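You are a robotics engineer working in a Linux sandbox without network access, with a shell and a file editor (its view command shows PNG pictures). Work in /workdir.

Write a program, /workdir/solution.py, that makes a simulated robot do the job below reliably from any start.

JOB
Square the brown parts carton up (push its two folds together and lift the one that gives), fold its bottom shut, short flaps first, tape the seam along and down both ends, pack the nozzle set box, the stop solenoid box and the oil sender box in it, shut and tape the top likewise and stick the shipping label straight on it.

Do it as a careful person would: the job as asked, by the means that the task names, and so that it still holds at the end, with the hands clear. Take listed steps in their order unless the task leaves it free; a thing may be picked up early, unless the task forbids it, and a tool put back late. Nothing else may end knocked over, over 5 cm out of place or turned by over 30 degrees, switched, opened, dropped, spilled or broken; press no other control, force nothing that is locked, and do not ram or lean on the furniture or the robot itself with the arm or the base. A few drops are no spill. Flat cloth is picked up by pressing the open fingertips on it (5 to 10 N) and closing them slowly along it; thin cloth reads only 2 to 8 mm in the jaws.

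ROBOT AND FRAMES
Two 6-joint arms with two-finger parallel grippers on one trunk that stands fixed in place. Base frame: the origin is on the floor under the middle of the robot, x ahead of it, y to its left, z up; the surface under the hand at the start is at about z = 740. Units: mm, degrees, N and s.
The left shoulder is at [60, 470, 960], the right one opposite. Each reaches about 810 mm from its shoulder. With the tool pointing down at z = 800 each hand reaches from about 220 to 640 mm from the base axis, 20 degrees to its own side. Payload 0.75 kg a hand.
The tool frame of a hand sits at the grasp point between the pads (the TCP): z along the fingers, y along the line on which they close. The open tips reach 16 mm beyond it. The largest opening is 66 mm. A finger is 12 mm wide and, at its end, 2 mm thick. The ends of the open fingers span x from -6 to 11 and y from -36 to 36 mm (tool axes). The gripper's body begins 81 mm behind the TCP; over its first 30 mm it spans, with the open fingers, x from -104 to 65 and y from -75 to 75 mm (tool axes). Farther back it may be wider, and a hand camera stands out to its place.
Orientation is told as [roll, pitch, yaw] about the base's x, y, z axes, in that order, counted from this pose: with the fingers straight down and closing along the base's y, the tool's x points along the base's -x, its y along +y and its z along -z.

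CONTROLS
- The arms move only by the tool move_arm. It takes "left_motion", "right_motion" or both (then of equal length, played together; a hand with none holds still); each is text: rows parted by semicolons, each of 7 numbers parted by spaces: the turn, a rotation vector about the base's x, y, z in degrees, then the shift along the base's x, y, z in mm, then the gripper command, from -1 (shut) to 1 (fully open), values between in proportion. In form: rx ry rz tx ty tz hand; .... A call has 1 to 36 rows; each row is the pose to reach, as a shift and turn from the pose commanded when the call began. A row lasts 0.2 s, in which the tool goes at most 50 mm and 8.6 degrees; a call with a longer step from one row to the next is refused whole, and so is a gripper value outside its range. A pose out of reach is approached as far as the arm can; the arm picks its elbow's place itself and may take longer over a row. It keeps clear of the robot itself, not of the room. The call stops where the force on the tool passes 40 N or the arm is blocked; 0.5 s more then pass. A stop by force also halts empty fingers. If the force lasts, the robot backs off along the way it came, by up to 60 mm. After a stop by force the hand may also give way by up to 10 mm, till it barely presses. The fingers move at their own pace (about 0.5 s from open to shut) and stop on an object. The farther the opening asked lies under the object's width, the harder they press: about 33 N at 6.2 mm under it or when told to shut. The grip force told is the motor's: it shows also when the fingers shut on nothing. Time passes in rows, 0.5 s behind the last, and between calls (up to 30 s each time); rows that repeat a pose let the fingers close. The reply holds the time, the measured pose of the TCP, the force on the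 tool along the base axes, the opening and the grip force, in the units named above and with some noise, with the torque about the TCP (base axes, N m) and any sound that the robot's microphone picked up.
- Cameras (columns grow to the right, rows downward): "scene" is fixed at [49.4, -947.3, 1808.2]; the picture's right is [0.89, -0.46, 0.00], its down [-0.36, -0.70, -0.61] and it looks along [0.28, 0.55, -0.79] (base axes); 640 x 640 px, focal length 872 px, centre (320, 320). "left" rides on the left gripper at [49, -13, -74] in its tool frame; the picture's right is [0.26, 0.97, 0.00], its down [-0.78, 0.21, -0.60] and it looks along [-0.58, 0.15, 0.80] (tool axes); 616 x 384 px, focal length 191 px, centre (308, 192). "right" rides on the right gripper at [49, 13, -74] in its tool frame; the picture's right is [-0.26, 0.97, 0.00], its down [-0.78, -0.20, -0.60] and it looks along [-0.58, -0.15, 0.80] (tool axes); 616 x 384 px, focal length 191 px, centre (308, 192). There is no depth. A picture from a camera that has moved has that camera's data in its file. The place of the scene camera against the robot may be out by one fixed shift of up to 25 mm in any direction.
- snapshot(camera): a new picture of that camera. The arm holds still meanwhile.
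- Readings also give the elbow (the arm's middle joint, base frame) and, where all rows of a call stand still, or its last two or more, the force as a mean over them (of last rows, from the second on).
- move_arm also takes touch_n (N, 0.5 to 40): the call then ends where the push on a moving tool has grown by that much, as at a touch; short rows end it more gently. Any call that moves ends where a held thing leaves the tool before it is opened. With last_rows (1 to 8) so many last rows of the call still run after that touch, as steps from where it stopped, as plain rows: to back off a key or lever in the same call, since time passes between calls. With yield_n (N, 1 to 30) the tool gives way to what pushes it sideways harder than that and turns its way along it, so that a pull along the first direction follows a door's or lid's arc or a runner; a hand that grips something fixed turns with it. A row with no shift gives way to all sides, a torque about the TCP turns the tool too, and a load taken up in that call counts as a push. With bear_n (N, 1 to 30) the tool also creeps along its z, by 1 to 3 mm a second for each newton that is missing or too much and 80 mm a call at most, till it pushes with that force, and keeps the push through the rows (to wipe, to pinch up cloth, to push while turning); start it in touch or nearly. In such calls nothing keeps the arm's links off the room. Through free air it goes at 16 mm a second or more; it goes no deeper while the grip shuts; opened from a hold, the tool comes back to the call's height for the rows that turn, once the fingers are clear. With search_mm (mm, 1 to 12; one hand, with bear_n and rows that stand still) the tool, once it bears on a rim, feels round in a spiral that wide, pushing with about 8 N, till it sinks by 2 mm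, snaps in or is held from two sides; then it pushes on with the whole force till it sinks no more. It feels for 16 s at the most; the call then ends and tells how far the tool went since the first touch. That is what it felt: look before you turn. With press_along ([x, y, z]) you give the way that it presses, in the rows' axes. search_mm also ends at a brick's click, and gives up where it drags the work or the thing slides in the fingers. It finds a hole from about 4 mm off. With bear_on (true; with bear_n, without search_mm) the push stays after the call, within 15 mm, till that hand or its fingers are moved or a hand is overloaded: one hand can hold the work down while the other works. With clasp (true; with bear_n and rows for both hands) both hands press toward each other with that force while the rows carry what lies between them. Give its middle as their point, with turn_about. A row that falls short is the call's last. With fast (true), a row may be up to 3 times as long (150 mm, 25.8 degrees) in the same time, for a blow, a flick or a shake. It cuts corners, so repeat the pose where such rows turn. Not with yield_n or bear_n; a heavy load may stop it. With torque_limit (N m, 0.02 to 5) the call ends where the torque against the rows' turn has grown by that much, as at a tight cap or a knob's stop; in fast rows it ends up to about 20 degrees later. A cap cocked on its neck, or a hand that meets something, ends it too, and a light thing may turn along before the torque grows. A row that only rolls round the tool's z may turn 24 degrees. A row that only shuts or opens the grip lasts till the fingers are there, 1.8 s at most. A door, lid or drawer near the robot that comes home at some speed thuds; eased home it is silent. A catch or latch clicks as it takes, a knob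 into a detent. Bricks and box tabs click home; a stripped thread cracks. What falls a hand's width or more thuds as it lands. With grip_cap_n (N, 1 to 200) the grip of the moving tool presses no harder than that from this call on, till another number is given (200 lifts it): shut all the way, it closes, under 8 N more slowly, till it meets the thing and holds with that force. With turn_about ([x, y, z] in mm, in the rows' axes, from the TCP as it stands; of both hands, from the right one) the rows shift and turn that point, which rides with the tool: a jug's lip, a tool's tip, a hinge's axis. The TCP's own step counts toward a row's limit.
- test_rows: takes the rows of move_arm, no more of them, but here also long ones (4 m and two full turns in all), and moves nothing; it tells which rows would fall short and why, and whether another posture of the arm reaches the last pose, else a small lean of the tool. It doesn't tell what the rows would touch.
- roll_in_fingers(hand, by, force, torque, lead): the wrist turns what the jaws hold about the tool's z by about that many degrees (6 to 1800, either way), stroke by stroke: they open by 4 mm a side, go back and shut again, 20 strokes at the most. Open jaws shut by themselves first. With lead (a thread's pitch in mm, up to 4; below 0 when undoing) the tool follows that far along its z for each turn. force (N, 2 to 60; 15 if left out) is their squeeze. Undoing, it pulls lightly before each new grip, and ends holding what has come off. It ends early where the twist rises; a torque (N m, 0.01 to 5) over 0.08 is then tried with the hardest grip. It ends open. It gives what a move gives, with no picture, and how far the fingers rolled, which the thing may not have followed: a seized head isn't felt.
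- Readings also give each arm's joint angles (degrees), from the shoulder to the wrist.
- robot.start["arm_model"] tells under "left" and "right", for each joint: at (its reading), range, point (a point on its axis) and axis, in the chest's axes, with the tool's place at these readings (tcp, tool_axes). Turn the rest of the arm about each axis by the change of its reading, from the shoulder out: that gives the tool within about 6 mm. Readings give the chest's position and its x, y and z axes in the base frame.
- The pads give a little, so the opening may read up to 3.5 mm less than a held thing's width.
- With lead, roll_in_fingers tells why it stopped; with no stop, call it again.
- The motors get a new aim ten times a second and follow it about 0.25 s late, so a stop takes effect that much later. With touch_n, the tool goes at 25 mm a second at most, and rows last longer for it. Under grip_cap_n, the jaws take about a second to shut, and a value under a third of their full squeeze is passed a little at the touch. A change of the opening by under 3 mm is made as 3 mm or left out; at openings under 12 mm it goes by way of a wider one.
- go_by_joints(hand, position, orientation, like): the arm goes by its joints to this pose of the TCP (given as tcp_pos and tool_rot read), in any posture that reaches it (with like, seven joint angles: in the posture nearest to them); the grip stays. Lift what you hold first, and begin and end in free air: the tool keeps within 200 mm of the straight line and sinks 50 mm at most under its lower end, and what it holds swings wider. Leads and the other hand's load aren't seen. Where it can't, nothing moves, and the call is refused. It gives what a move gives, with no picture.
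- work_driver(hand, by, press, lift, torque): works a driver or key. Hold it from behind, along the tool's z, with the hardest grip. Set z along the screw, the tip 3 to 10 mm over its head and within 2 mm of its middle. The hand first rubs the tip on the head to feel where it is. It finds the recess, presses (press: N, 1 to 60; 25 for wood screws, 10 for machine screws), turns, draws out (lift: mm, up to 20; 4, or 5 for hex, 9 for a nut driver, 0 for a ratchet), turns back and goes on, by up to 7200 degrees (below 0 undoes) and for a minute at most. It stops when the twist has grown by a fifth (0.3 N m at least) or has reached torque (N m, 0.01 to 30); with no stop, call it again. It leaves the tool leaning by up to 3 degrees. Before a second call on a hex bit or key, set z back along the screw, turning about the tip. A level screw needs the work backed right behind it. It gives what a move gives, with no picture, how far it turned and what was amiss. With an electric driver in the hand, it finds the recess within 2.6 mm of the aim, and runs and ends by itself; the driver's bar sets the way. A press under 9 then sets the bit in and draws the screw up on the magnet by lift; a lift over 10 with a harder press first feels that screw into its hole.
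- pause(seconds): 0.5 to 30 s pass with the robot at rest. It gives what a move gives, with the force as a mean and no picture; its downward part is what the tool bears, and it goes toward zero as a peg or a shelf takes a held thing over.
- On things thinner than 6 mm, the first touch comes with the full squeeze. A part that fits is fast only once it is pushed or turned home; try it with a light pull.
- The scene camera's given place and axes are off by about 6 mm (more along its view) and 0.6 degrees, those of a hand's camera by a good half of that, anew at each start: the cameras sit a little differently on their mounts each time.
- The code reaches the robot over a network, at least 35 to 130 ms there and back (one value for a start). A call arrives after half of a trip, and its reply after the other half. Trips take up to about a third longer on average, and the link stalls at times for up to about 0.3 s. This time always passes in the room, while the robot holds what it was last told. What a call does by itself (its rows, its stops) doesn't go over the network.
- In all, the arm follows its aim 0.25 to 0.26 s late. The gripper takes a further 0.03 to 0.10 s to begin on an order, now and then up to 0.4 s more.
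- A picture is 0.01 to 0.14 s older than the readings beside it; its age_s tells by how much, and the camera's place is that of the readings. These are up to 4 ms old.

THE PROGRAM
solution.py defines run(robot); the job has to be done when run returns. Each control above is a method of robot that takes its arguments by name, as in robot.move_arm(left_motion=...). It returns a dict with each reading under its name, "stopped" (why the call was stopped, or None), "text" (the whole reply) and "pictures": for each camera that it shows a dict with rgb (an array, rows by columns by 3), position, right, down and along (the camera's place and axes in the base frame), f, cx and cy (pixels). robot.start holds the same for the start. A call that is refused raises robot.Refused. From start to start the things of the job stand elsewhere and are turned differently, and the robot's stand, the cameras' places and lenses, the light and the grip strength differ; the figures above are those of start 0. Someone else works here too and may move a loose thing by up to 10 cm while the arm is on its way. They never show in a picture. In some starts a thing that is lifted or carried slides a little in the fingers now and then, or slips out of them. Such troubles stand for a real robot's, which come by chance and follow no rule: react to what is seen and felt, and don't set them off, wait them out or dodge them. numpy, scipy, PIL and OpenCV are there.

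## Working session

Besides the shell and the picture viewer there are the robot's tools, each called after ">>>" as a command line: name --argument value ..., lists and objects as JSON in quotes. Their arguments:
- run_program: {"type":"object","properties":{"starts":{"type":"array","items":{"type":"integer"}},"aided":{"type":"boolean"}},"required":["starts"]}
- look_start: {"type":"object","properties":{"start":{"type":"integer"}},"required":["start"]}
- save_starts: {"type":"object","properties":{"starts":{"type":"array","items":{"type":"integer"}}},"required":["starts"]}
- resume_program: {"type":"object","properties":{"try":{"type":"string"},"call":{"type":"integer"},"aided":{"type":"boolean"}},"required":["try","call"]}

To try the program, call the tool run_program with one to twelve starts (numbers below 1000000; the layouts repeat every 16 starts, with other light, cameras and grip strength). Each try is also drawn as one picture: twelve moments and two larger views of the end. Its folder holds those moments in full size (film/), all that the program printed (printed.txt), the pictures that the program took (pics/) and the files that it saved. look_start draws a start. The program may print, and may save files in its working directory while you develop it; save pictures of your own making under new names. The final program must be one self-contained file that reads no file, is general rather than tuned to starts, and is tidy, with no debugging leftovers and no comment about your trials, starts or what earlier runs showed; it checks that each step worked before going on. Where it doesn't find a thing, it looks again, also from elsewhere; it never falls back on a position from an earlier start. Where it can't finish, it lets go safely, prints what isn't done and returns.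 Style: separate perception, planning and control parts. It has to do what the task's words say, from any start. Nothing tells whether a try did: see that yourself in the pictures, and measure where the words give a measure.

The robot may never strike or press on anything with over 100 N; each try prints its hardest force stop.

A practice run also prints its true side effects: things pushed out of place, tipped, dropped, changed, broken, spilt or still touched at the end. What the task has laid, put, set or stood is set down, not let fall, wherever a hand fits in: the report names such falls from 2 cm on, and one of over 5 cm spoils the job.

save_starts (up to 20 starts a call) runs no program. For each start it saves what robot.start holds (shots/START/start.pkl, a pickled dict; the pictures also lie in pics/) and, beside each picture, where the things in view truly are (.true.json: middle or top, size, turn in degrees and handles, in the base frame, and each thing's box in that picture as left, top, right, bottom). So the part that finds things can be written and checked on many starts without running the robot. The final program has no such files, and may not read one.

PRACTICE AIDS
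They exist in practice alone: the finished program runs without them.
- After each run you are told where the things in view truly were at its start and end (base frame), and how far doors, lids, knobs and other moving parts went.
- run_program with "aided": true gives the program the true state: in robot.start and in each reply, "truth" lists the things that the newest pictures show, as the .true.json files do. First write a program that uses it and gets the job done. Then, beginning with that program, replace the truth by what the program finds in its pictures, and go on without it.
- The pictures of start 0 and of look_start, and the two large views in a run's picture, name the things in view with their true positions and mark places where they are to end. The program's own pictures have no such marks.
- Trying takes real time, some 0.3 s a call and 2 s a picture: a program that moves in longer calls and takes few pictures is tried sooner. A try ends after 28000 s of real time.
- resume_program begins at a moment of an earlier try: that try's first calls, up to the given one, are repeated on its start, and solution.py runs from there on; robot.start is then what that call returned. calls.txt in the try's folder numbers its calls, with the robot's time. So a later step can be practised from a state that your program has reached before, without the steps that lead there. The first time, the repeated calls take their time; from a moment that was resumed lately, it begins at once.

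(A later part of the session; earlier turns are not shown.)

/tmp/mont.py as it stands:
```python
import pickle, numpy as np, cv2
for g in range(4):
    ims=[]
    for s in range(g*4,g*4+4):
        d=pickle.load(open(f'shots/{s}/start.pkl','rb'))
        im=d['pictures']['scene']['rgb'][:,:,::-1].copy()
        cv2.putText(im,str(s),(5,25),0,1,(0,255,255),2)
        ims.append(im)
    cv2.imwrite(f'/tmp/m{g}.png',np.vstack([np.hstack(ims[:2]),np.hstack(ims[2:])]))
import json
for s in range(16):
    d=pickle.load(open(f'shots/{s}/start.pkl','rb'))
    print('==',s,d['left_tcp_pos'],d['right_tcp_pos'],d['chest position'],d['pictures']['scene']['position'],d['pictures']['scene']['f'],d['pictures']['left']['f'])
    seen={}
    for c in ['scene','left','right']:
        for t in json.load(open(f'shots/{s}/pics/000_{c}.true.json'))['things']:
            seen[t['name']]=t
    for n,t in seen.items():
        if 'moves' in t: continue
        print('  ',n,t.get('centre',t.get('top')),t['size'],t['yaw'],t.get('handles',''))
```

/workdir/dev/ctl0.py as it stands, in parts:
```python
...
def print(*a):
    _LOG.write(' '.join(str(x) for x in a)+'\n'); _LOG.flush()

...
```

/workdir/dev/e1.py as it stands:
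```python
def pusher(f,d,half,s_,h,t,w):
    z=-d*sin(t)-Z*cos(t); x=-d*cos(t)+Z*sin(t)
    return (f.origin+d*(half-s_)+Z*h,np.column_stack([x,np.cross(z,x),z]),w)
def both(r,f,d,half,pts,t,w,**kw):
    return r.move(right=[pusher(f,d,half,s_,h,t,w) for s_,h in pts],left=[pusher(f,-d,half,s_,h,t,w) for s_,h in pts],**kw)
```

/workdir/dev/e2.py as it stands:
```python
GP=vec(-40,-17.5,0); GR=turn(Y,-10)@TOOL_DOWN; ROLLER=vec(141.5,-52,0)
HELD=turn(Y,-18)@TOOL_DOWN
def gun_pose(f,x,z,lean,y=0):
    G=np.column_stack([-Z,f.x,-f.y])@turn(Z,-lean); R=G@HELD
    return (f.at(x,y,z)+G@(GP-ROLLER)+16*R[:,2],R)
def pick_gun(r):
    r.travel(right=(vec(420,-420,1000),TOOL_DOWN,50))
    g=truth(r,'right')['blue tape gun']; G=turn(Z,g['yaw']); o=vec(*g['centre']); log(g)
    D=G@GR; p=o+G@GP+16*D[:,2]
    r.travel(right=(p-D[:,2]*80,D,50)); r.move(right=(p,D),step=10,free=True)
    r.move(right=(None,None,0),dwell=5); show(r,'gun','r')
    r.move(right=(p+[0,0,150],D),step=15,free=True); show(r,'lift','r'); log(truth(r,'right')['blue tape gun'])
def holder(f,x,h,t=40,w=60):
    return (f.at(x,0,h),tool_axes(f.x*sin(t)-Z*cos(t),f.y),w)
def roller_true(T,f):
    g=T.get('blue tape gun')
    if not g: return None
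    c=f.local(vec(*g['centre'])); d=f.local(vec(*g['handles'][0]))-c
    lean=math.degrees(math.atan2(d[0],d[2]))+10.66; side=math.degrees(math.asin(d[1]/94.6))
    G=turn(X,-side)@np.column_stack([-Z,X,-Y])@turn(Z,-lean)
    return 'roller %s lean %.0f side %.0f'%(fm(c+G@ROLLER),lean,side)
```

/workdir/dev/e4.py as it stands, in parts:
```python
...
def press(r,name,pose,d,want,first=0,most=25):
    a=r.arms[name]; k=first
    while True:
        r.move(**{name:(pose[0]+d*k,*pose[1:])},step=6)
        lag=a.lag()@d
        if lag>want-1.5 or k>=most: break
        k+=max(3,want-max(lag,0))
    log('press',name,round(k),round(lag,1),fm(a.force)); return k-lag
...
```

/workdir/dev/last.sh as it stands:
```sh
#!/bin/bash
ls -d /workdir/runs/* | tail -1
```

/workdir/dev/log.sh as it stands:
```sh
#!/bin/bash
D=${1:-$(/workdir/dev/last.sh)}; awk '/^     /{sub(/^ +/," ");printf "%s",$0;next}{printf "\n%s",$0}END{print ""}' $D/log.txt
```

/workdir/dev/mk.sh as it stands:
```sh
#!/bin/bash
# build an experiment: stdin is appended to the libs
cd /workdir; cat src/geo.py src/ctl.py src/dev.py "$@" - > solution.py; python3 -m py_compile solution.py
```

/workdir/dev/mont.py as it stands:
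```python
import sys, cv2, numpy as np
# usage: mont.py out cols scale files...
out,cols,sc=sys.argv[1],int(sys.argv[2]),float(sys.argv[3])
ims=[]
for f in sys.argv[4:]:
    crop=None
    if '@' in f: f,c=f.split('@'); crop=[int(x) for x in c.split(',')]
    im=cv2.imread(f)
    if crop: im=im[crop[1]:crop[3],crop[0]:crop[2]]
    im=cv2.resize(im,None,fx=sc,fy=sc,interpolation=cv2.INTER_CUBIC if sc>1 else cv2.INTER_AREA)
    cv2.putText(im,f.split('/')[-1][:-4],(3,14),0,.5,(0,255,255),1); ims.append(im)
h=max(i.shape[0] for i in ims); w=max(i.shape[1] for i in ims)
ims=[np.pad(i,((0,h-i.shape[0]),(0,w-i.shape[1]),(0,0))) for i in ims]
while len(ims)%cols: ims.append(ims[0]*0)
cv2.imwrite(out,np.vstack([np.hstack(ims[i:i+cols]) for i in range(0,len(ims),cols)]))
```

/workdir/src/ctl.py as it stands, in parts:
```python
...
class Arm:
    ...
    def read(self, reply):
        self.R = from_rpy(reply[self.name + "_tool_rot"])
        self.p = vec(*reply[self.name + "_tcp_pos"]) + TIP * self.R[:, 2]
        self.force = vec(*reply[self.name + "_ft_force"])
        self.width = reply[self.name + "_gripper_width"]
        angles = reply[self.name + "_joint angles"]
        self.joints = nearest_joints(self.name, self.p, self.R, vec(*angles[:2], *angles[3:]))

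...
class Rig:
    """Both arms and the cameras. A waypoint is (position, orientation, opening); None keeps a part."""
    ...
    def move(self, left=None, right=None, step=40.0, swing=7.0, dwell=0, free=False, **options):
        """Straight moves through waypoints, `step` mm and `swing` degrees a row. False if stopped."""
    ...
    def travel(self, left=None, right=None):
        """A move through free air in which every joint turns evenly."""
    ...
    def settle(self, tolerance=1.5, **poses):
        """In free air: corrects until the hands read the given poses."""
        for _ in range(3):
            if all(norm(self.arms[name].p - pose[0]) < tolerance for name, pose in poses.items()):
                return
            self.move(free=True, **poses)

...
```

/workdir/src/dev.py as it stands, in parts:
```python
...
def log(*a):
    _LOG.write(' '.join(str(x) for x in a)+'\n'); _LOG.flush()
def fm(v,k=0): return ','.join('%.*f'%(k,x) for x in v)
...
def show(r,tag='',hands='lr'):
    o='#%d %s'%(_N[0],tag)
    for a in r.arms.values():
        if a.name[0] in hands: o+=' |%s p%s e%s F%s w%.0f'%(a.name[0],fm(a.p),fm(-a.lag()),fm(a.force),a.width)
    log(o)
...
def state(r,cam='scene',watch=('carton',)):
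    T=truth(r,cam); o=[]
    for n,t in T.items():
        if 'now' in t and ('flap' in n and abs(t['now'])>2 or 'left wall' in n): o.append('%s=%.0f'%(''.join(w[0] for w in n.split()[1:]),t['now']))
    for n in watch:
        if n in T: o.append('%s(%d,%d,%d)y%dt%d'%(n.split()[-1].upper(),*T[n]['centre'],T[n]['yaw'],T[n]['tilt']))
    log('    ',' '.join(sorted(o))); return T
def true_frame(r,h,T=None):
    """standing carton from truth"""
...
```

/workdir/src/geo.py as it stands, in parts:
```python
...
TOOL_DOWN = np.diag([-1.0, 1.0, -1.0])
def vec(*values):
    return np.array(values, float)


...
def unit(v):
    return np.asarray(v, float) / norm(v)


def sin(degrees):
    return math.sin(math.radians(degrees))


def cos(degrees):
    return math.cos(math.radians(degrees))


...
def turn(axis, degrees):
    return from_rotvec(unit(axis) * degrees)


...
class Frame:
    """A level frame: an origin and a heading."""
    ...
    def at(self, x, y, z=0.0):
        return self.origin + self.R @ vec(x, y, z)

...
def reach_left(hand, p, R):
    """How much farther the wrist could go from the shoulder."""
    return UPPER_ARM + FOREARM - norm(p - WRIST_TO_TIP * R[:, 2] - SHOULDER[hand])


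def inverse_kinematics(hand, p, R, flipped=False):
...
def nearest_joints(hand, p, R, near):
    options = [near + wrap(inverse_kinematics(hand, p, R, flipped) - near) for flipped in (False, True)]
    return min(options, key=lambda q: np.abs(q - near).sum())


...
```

```bash
cd /workdir; dev/log.sh | sed 's/bbf=9. fbf=9. //;s/lbf=9. //;s/lw=88 //;s/rbf=9.//'; D=$(dev/last.sh); tail -1 $D/calls.txt; python3 dev/mont.py /tmp/m.png 3 0.75 $(ls $D/pics/*scene.png | sed -n '4p;5p;7p;10p;13p;15p' | sed 's/$/@74,50,640,534/')
```

```text
[356. -76. 740.] -6.0
#7 (35, 150, 0, 68) |l p408,-1,887 e9,7,-3 F-4,14,1 w60 |r p388,-161,885 e5,-9,-5 F-6,-13,2 w60 CARTON(366,-8,861)y174t90 
#9 (35, 222, 0, 68) |l p406,2,961 e7,10,-1 F0,7,-4 w60 |r p386,-158,956 e3,-6,-6 F-2,-9,-4 w60 CARTON(389,-8,889)y175t89 
#11 (-62.0, 222, -90, 68) |l p303,-1,963 e1,0,1 F-3,2,3 w60 |r p288,-139,960 e1,-1,-2 F-3,-1,2 w60 CARTON(427,-9,861)y-179t90 
#13 (-62, 150, -90, 68) |l p304,-1,893 e2,1,3 F-3,2,3 w60 |r p289,-138,887 e2,-1,-3 F-3,-1,3 w60 CARTON(427,-9,861)y-179t90 
#15 (-62, 136, -90, 68) |l p304,-1,877 e2,1,1 F-3,2,2 w60 |r p291,-138,873 e4,-1,-3 F-2,-0,4 w60 CARTON(427,-9,861)y-179t90 
#17 (-62, 138, -90, 92) |l p304,24,877 e-0,-0,-0 F2,-2,-4 w60 |r p285,-162,874 e-0,-0,-0 F2,1,-6 w60 CARTON(427,-9,861)y-179t90 
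#23 (-2, 139, -90, 68) |l p377,3,882 e16,12,3 F-2,20,3 w60 |r p353,-152,880 e6,-9,1 F-6,-20,1 w60 CARTON(443,-8,861)y177t90 
#25 (-2, 182, -90, 68) |l p378,5,921 e17,13,-1 F7,14,-4 w60 |r p348,-150,920 e1,-7,-2 F0,-16,-5 w60 CARTON(444,-12,899)y175t89 
  SND#27 ['heard: thud']
#27 (-35.0, 182, -180, 68) |l p331,-1,923 e2,2,1 F4,-3,-1 w60 |r p312,-143,923 e-2,-1,1 F4,2,-2 w60 CARTON(500,-26,861)y174t90 
#29 (-35, 98, -180, 68) |l p328,-4,842 e0,-1,4 F-3,2,2 w60 |r p313,-142,842 e-1,-0,4 F-4,-2,2 w60 CARTON(500,-26,861)y174t90 
#31 (-35, 82, -180, 68) |l p329,-4,825 e0,-1,3 F-2,3,1 w60 |r p313,-142,824 e-1,0,2 F-3,-1,2 w60 CARTON(500,-26,861)y174t90 
#33 (-35, 85, -180, 95) |l p331,27,827 e-0,-0,-0 F3,-3,-3 w60 |r p311,-167,827 e-0,-0,-0 F4,3,-5 w60 CARTON(500,-26,861)y174t90 
#35 (-35, 280, -180, 150) |l p341,77,1023 e-0,-0,-0 F1,-1,-3 w60 |r p303,-221,1020 e-0,-0,-0 F-0,1,-5 w60 CARTON(500,-26,861)y174t90 
401 522.9 s snapshot
```

View /tmp/m.png

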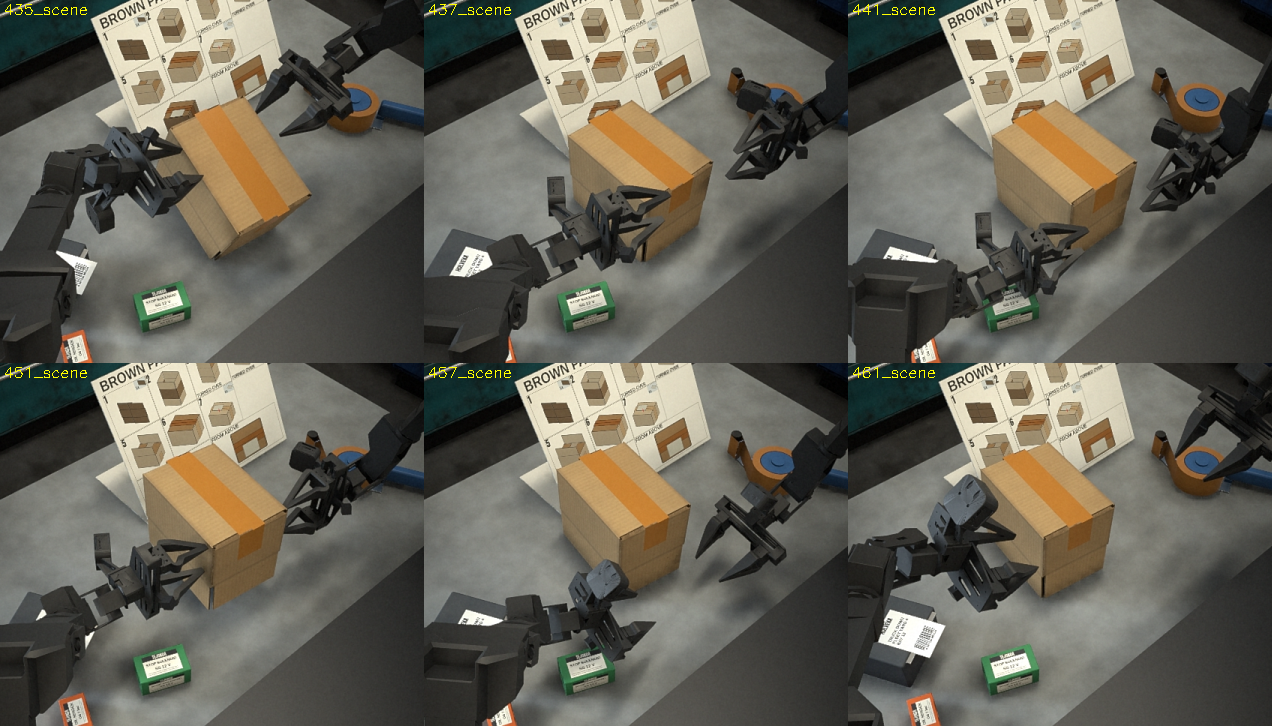

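```bash
cd /workdir; cat > dev/e5.py <<'E'
def notch_pose(c,f,side,roll,deep,w=32,T=48):
    """side=+1 near-left corner; deep: how far past the seated place"""
    d=side*unit(-103.5*f.x+73.5*f.y); tilt=T*cos(roll); D=w/2.12
    z=-d*cos(tilt)-Z*sin(tilt); x=-d*sin(tilt)+Z*cos(tilt)
    Q=turn(d*side,roll)
    p=d*(127-D-deep+max(8*sin(tilt),-5*sin(tilt)))+np.cross(Z,d)*0.35*D
    return (c+Q@p,Q@np.column_stack([x,np.cross(z,x),z]),w)
E
cat > /tmp/a.py <<'E'
exec(open('src/geo.py').read()); exec(open('dev/e5.py').read())
np.set_printoptions(precision=0,suppress=True,linewidth=170)
for yaw in (-6,-20):
  f=Frame((356,-76,740),yaw)
  for hand,side in (('left',1),('right',-1)):
    for sg in (-1,):
      print(yaw,hand,sg)
      for z,ro in [(260,0),(100,0),(185,0),(185,30),(185,60),(185,90),(185,120),(185,150),(185,180),(75,180)]:
        p,R,_=notch_pose(f.at(0,0,z),f,side,sg*ro,0 if z<200 else -40)
        q=inverse_kinematics(hand,p,R) if ro==0 else nearest_joints(hand,p,R,q)
        print('   ',z,ro,q,round(reach_left(hand,p,R)),p-216*R[:,2])
E
python3 /tmp/a.py
```

```text
-6 left -1
    260 0 [  79.    2.  106.  -38.   42. -120.] 197 [ 126.  120. 1161.]
    100 0 [ 76.  24. 111. -69.  24. -85.] 215 [ 156.   93. 1001.]
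    185 0 [  76.   14.  107.  -46.   32. -111.] 198 [ 156.   93. 1086.]
    185 30 [  85.   23.  101.  -68.   55. -108.] 177 [  96.   51. 1046.]
    185 60 [  89.   30.  109.  -99.   67. -104.] 207 [ 69.  71. 964.]
    185 90 [  81.   30.  124. -137.   70. -107.] 270 [110. 141. 920.]
    185 120 [  68.   19.  131. -173.   48. -121.] 302 [174. 189. 964.]
    185 150 [  66.   10.  121. -178.    6. -144.] 259 [ 199.  164. 1046.]
    185 180 [  74.   13.  108. -226.  -30. -113.] 201 [ 164.  100. 1086.]
    75 180 [  74.   27.  112. -260.  -22.  -75.] 221 [164. 100. 976.]
-6 right -1
    260 0 [ 21.  49.  31.  41. 116.  75.] 9 [ 586. -272. 1161.]
    100 0 [24. 49. 63. 38. 89. 58.] 60 [ 556. -245. 1001.]
    185 0 [24. 43. 57. 38. 98. 65.] 47 [ 556. -245. 1086.]
    185 30 [19. 33. 81. 56. 80. 29.] 110 [ 521. -311. 1052.]
    185 60 [15. 43. 80. 74. 93. -7.] 106 [ 542. -338.  974.]
    185 90 [ 18.  62.  50.  77. 118. -26.] 35 [ 602. -293.  930.]
    185 120 [ 23.  77.  11.  74. 136. -38.] -21 [ 638. -227.  974.]
    185 150 [ 26.  70.  11.  49. 133. -76.] -8 [ 608. -209. 1052.]
    185 180 [  24.   41.   62.   38.   97. -116.] 57 [ 548. -252. 1086.]
    75 180 [  24.   49.   68.   38.   85. -125.] 71 [ 548. -252.  976.]
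-20 left -1
    260 0 [  68.   -4.  114.  -17.   30. -155.] 226 [ 180.  170. 1161.]
    100 0 [ 67.  20. 117. -81.   8. -90.] 241 [ 203.  137. 1001.]
    185 0 [  67.   10.  113.  -26.   18. -147.] 222 [ 203.  137. 1086.]
    185 30 [  78.   15.  114.  -81.   37. -108.] 228 [ 135.  110. 1046.]
    185 60 [  81.   23.  123. -122.   57.  -91.] 268 [114. 136. 964.]
    185 90 [  68.   27.  132. -166.   70.  -95.] 306 [170. 194. 920.]
    185 120 [  53.   19.  131. -210.   51. -103.] 299 [244. 225. 964.]
    185 150 [  54.   11.  120. -262.   21.  -77.] 254 [ 261.  195. 1046.]
    185 180 [  65.   10.  113. -202.  -17. -151.] 222 [ 213.  141. 1086.]
    75 180 [  65.   24.  118. -115.    7. -237.] 243 [213. 141. 976.]
-20 right -1
    260 0 [17. 29. 68. 40. 96. 73.] 72 [ 532. -322. 1161.]
    100 0 [22. 38. 85. 43. 74. 59.] 120 [ 509. -289. 1001.]
    185 0 [22. 30. 80. 41. 83. 67.] 105 [ 509. -289. 1086.]
    185 30 [ 18.  22. 101.  62.  67.  27.] 177 [ 459. -344. 1052.]
    185 60 [ 13.  32. 102.  81.  82. -16.] 182 [ 473. -375.  974.]
    185 90 [ 14.  48.  80.  77. 106. -40.] 107 [ 542. -346.  930.]
    185 120 [ 19.  56.  55.  63. 119. -59.] 43 [ 593. -290.  974.]
    185 150 [ 22.  46.  58.  44. 109. -87.] 50 [ 568. -266. 1052.]
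    185 180 [  22.   28.   83.   41.   82. -114.] 116 [ 499. -293. 1086.]
    75 180 [  22.   39.   88.   44.   71. -124.] 132 [ 499. -293.  976.]
```

```bash
cd /workdir; cat > /tmp/a.py <<'E'
exec(open('src/geo.py').read()); exec(open('dev/e5.py').read())
np.set_printoptions(precision=0,suppress=True,linewidth=170)
for T in (40,):
  for hand,side in (('left',1),('right',-1)):
    for sg in (-1,):
      print(T,hand,sg)
      for k,(yaw,z,ro) in enumerate([(-6,220,0),(-6,105,0),(-6,185,0),(-30,185,0),(-55,185,0),(-55,185,30),(-55,185,60),(-55,185,90),(-55,185,120),(-55,185,150),(-55,185,180),(-30,185,180),(-6,185,180),(-6,70,180)]):
        f=Frame((356,-86,740),yaw)
        p,R,_=notch_pose(f.at(0,0,z),f,side,sg*ro,0 if z<200 else -30,T=T)
        q=inverse_kinematics(hand,p,R) if k==0 else nearest_joints(hand,p,R,q)
        print('   ',yaw,z,ro,q,round(reach_left(hand,p,R)),p-216*R[:,2])
E
python3 /tmp/a.py
```

```text
40 left -1
    -6 220 0 [ 81.   8. 113. -62.  33. -95.] 222 [ 118.  117. 1099.]
    -6 105 0 [ 78.  25. 113. -93.  27. -61.] 223 [141.  97. 984.]
    -6 185 0 [ 78.  15. 110. -69.  29. -89.] 210 [ 141.   97. 1064.]
    -30 185 0 [  60.   10.  118. -124.   -5.  -59.] 243 [ 234.  169. 1064.]
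    -55 185 0 [  43.   18.  105. -114.  -38.  -95.] 192 [ 353.  197. 1064.]
    -55 185 30 [  48.   14.  119.  -60.  -23. -169.] 250 [ 292.  209. 1029.]
    -55 185 60 [  46.   23.  125.  -34.  -52. -224.] 274 [291. 232. 957.]
    -55 185 90 [  37.   34.  114.  -57.  -72. -244.] 228 [358. 242. 920.]
    -55 185 120 [  33.   36.   99.  -86.  -72. -253.] 169 [425. 230. 957.]
    -55 185 150 [  36.   29.   94. -108.  -62. -259.] 151 [ 424.  206. 1029.]
    -55 185 180 [  42.   19.  103. -116.  -39. -274.] 183 [ 363.  195. 1064.]
    -30 185 180 [  58.   10.  117. -120.   -6. -244.] 240 [ 244.  171. 1064.]
    -6 185 180 [  76.   14.  111.  -69.   28. -269.] 215 [ 149.  103. 1064.]
    -6 70 180 [  76.   30.  114. -106.   27. -228.] 228 [149. 103. 949.]
40 right -1
    -6 220 0 [ 19.  48.  44.  45. 110.  68.] 25 [ 594. -289. 1099.]
    -6 105 0 [21. 52. 61. 43. 94. 55.] 56 [ 571. -269.  984.]
    -6 185 0 [ 21.  46.  57.  44. 102.  63.] 47 [ 571. -269. 1064.]
    -30 185 0 [17. 24. 95. 51. 77. 63.] 156 [ 478. -341. 1064.]
    -55 185 0 [ 19.   5. 125.  65.  53.  66.] 273 [ 359. -369. 1064.]
    -55 185 30 [ 21.  -1. 140.  99.  42.  13.] 341 [ 297. -380. 1034.]
    -55 185 60 [ 16.  12. 144. 118.  68. -40.] 364 [ 293. -403.  967.]
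    -55 185 90 [ 11.  25. 132. 100.  86. -67.] 305 [ 354. -414.  930.]
    -55 185 120 [ 11.  25. 118.  79.  86. -82.] 244 [ 415. -403.  967.]
    -55 185 150 [ 15.  16. 116.  65.  74. -94.] 236 [ 411. -379. 1034.]
    -55 185 180 [  20.    3.  127.   66.   52. -114.] 282 [ 349. -367. 1064.]
    -30 185 180 [  17.   22.   98.   52.   76. -118.] 166 [ 468. -343. 1064.]
    -6 185 180 [  21.   43.   61.   44.  101. -119.] 57 [ 563. -275. 1064.]
    -6 70 180 [  21.   53.   66.   43.   90. -129.] 66 [ 563. -275.  949.]
```

```bash
cd /workdir; cat > dev/e5.py <<'E'
def roller_hand(c,f,roll,gap,w=60):
    tilt=24*cos(roll); d=-f.y; z=-d*cos(tilt)-Z*sin(tilt); x=-d*sin(tilt)+Z*cos(tilt)
    return (c+d*(gap+max(10*sin(tilt),-4*sin(tilt))),turn(f.y,roll)@np.column_stack([x,np.cross(z,x),z]),w)
def pivot_hand(c,f,gap,t=42):
    z=-f.y*cos(t)-Z*sin(t); x=-f.x
    return (c+f.y*(gap+2),np.column_stack([x,np.cross(z,x),z]),0)
E
dev/mk.sh dev/e1.py dev/e2.py dev/e4.py dev/e5.py <<'E'
def run(robot):
    r=Rig(robot); r.right.opening=60; r.left.opening=60
    r.travel(right=(vec(400,-350,1050),TOOL_DOWN,60)); sg=1
    for t in (28,40):
        f=true_frame(r,915); c0=f.origin
        R=pivot_hand(c0,f,0,90-t)[1]
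        r.travel(left=(f.at(0,10,50),R,0)); r.settle(left=(f.at(0,10,25),R))
        k=press(r,'left',(f.at(0,10,0),R,0),-Z,5); z=r.left.p[2]
        r.move(left=(r.left.goal[0]+f.x*20*sg,None),step=5); sg=-sg
        r.move(left=(r.left.p+[0,0,50],None),step=15,free=True)
        log('tilt',t,'z',round(z,1),'moved',fm(true_frame(r,915).origin-c0))
    f=true_frame(r,740); log(f.origin,f.yaw)
    def C(z,ro,gl,gr,dz=0): return dict(left=pivot_hand(f.at(0,0,z+dz),f,gl),right=roller_hand(f.at(0,0,z),f,ro,gr))
    def path(pts,**k):
        P=[C(*p) for p in pts]; r.move(left=[p['left'] for p in P],right=[p['right'] for p in P],**k); show(r,pts[-1]); state(r)
    r.travel(**C(250,0,110,110)); r.move(**C(118,0,100,100),free=True); r.settle(**C(118,0,90,90))
    path([(118,0,65,69,3)],step=4)
    path([(182,0,65,69,3)],step=20)
    path([(182,-6*k,65,69,3) for k in range(1,16)])
    path([(182,-90-6*k,65,69,3) for k in range(1,16)])
    path([(72,-180,65,69,3)],step=20)
    path([(54,-180,65,69,3)],step=4)
    path([(58,-180,95,95,3)],step=8,free=True)
    path([(280,-180,150,150)],free=True)
E
```

```text
(no output)
```

>>> resume_program --try "056_start2" --call 365 --aided true

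```text
start 2: the program ran to its end; ended at 534 s after 40 calls; force stops 0; side effects: none; picture: runs/058_start2/film.png
truly, at the start (base frame, mm): brown parts carton middle [390.0, -63.0, 742.0], turned -94.0 degrees; nozzle set box middle [224.0, 260.0, 756.0], turned 66.0 degrees; brown parts carton inside top [346.0, -60.0, 813.0], turned -94.0 degrees; stop solenoid box middle [317.0, 104.0, 762.0], turned -113.0 degrees; oil sender box middle [335.0, 281.0, 760.0], turned -20.0 degrees; shipping label middle [449.0, 228.0, 815.0], turned -58.0 degrees; label feeder middle [477.0, 245.0, 777.0], turned -58.0 degrees; brown parts carton left bottom flap middle [310.0, -28.0, 748.0], turned to 0.0 degrees (shut 90.0, open 0.0); brown parts carton front bottom flap middle [304.0, -57.0, 742.0], turned to 0.0 degrees (shut 90.0, open 0.0); brown parts carton back bottom flap middle [294.0, -197.0, 751.0], turned to 0.0 degrees (shut 90.0, open 0.0); brown parts carton left wall middle [393.0, -33.0, 748.0], turned to 2.0 degrees (shut 90.0, open 0.0); brown parts carton back wall middle [381.0, -203.0, 751.0], turned to 178.0 degrees (shut 90.0, open 0.0); brown parts carton left top flap middle [475.0, -39.0, 748.0], turned to 0.0 degrees (shut 90.0, open 0.0); brown parts carton front top flap middle [477.0, -70.0, 742.0], turned to 0.0 degrees (shut 90.0, open 0.0); brown parts carton back top flap middle [467.0, -209.0, 751.0], turned to 0.0 degrees (shut 90.0, open 0.0)
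truly, at the end (base frame, mm): brown parts carton middle [357.0, -5.0, 843.0], turned -94.0 degrees; nozzle set box middle [224.0, 260.0, 756.0], turned 66.0 degrees; brown parts carton inside top [307.0, -73.0, 845.0], turned -94.0 degrees; stop solenoid box middle [315.0, 127.0, 762.0], turned -112.0 degrees; oil sender box middle [335.0, 281.0, 760.0], turned -20.0 degrees; shipping label middle [449.0, 228.0, 815.0], turned -58.0 degrees; brown parts carton left wall middle [352.0, -74.0, 945.0], turned to 88.4 degrees (shut 90.0, open 0.0); brown parts carton left top flap middle [434.0, -79.0, 945.0], turned to -0.0 degrees (shut 90.0, open 0.0); brown parts carton back wall middle [347.0, -148.0, 844.0], turned to 91.6 degrees (shut 90.0, open 0.0); brown parts carton left bottom flap middle [307.0, -71.0, 910.0], turned to 93.4 degrees (shut 90.0, open 0.0); brown parts carton front top flap middle [443.0, -11.0, 843.0], turned to -0.1 degrees (shut 90.0, open 0.0); brown parts carton back top flap middle [433.0, -153.0, 844.0], turned to 1.1 degrees (shut 90.0, open 0.0); brown parts carton back bottom flap middle [299.0, -109.0, 843.0], turned to 90.3 degrees (shut 90.0, open 0.0); brown parts carton front bottom flap middle [304.0, -37.0, 844.0], turned to 90.2 degrees (shut 90.0, open 0.0); label feeder middle [477.0, 245.0, 777.0], turned -58.0 degrees; blue tape gun middle [398.0, -515.0, 769.0], turned 29.0 degrees
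truly, parts that move: brown parts carton left bottom flap turns from 90 (shut) to 0 (open) degrees: 0 at the start, 0 to 94.6 on the way, 93.4 at the end; brown parts carton front bottom flap turns from 90 (shut) to 0 (open) degrees: 0 at the start, 0 to 90.3 on the way, 90.2 at the end; brown parts carton back bottom flap turns from 90 (shut) to 0 (open) degrees: 0 at the start, 0 to 90.4 on the way, 90.3 at the end; brown parts carton left wall turns from 90 (shut) to 0 (open) degrees: 2 at the start, 2 to 88.4 on the way, 88.4 at the end; brown parts carton back wall turns from 90 (shut) to 0 (open) degrees: 178 at the start, 91.6 to 178 on the way, 91.6 at the end; brown parts carton left top flap turns from 90 (shut) to 0 (open) degrees: 0 at the start, 0 to 0 on the way, -0 at the end; brown parts carton front top flap turns from 90 (shut) to 0 (open) degrees: 0 at the start, -1.1 to 1.1 on the way, -0.1 at the end; brown parts carton back top flap turns from 90 (shut) to 0 (open) degrees: 0 at the start, 0 to 1.1 on the way, 1.1 at the end
```

```bash
cd /workdir; dev/log.sh | sed 's/bbf=9. fbf=9. //;s/lbf=9. //;s/lw=88 //;s/rbf=9.//'; D=$(dev/last.sh); tail -1 $D/calls.txt; python3 dev/mont.py /tmp/m.png 3 0.7 $(ls $D/pics/*scene.png | tail -8 | sed -n '1p;2p;3p;4p;6p;8p' | sed 's/$/@74,50,640,534/')
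```

```text
press left 0 6.8 -3,2,6
tilt 28 z 921.8 moved 18,-3,0
press left 0 8.3 1,-0,10
tilt 40 z 923.3 moved -20,4,0
[354.  -75.5 740. ] -6.0
#25 (118, 0, 65, 69, 3) |l p369,-3,860 e8,6,-1 F-3,18,5 w0 |r p354,-155,857 e8,-7,-1 F-5,-16,3 w60 CARTON(370,-6,861)y174t89 
#27 (182, 0, 65, 69, 3) |l p370,-3,914 e9,6,-11 F1,13,-6 w0 |r p353,-153,925 e7,-5,3 F-2,-14,-1 w60 CARTON(373,-5,915)y174t82 
#29 (182, -90, 65, 69, 3) |l p375,-0,923 e14,9,-2 F2,14,-3 w0 |r p354,-150,921 e7,-6,-1 F-6,-14,2 w60 CARTON(370,-4,925)y174t89 
#31 (182, -180, 65, 69, 3) |l p374,-3,926 e13,6,1 F2,11,-2 w0 |r p354,-153,921 e7,-7,-1 F4,-11,-3 w60 CARTON(363,-6,925)y165t91 
#33 (72, -180, 65, 69, 3) |l p372,-2,812 e11,7,-3 F1,11,4 w0 |r p352,-152,812 e5,-6,0 F-5,-14,3 w60 CARTON(357,-3,843)y-95t88 
#35 (54, -180, 65, 69, 3) |l p375,-4,811 e14,5,14 F-4,22,19 w0 |r p352,-154,791 e5,-8,-3 F-5,-18,3 w60 CARTON(359,-6,843)y-96t88 
#37 (58, -180, 95, 95, 3) |l p364,19,801 e-0,-0,-0 F4,-4,-2 w0 |r p346,-170,801 e-0,-0,-0 F2,2,-5 w60 CARTON(357,-5,843)y-94t88 
#39 (280, -180, 150, 150) |l p370,76,1022 e-0,-0,-0 F1,-0,-2 w0 |r p338,-227,1019 e-0,-0,-0 F-1,1,-4 w60 CARTON(357,-5,843)y-94t88 
405 534.3 s snapshot
```

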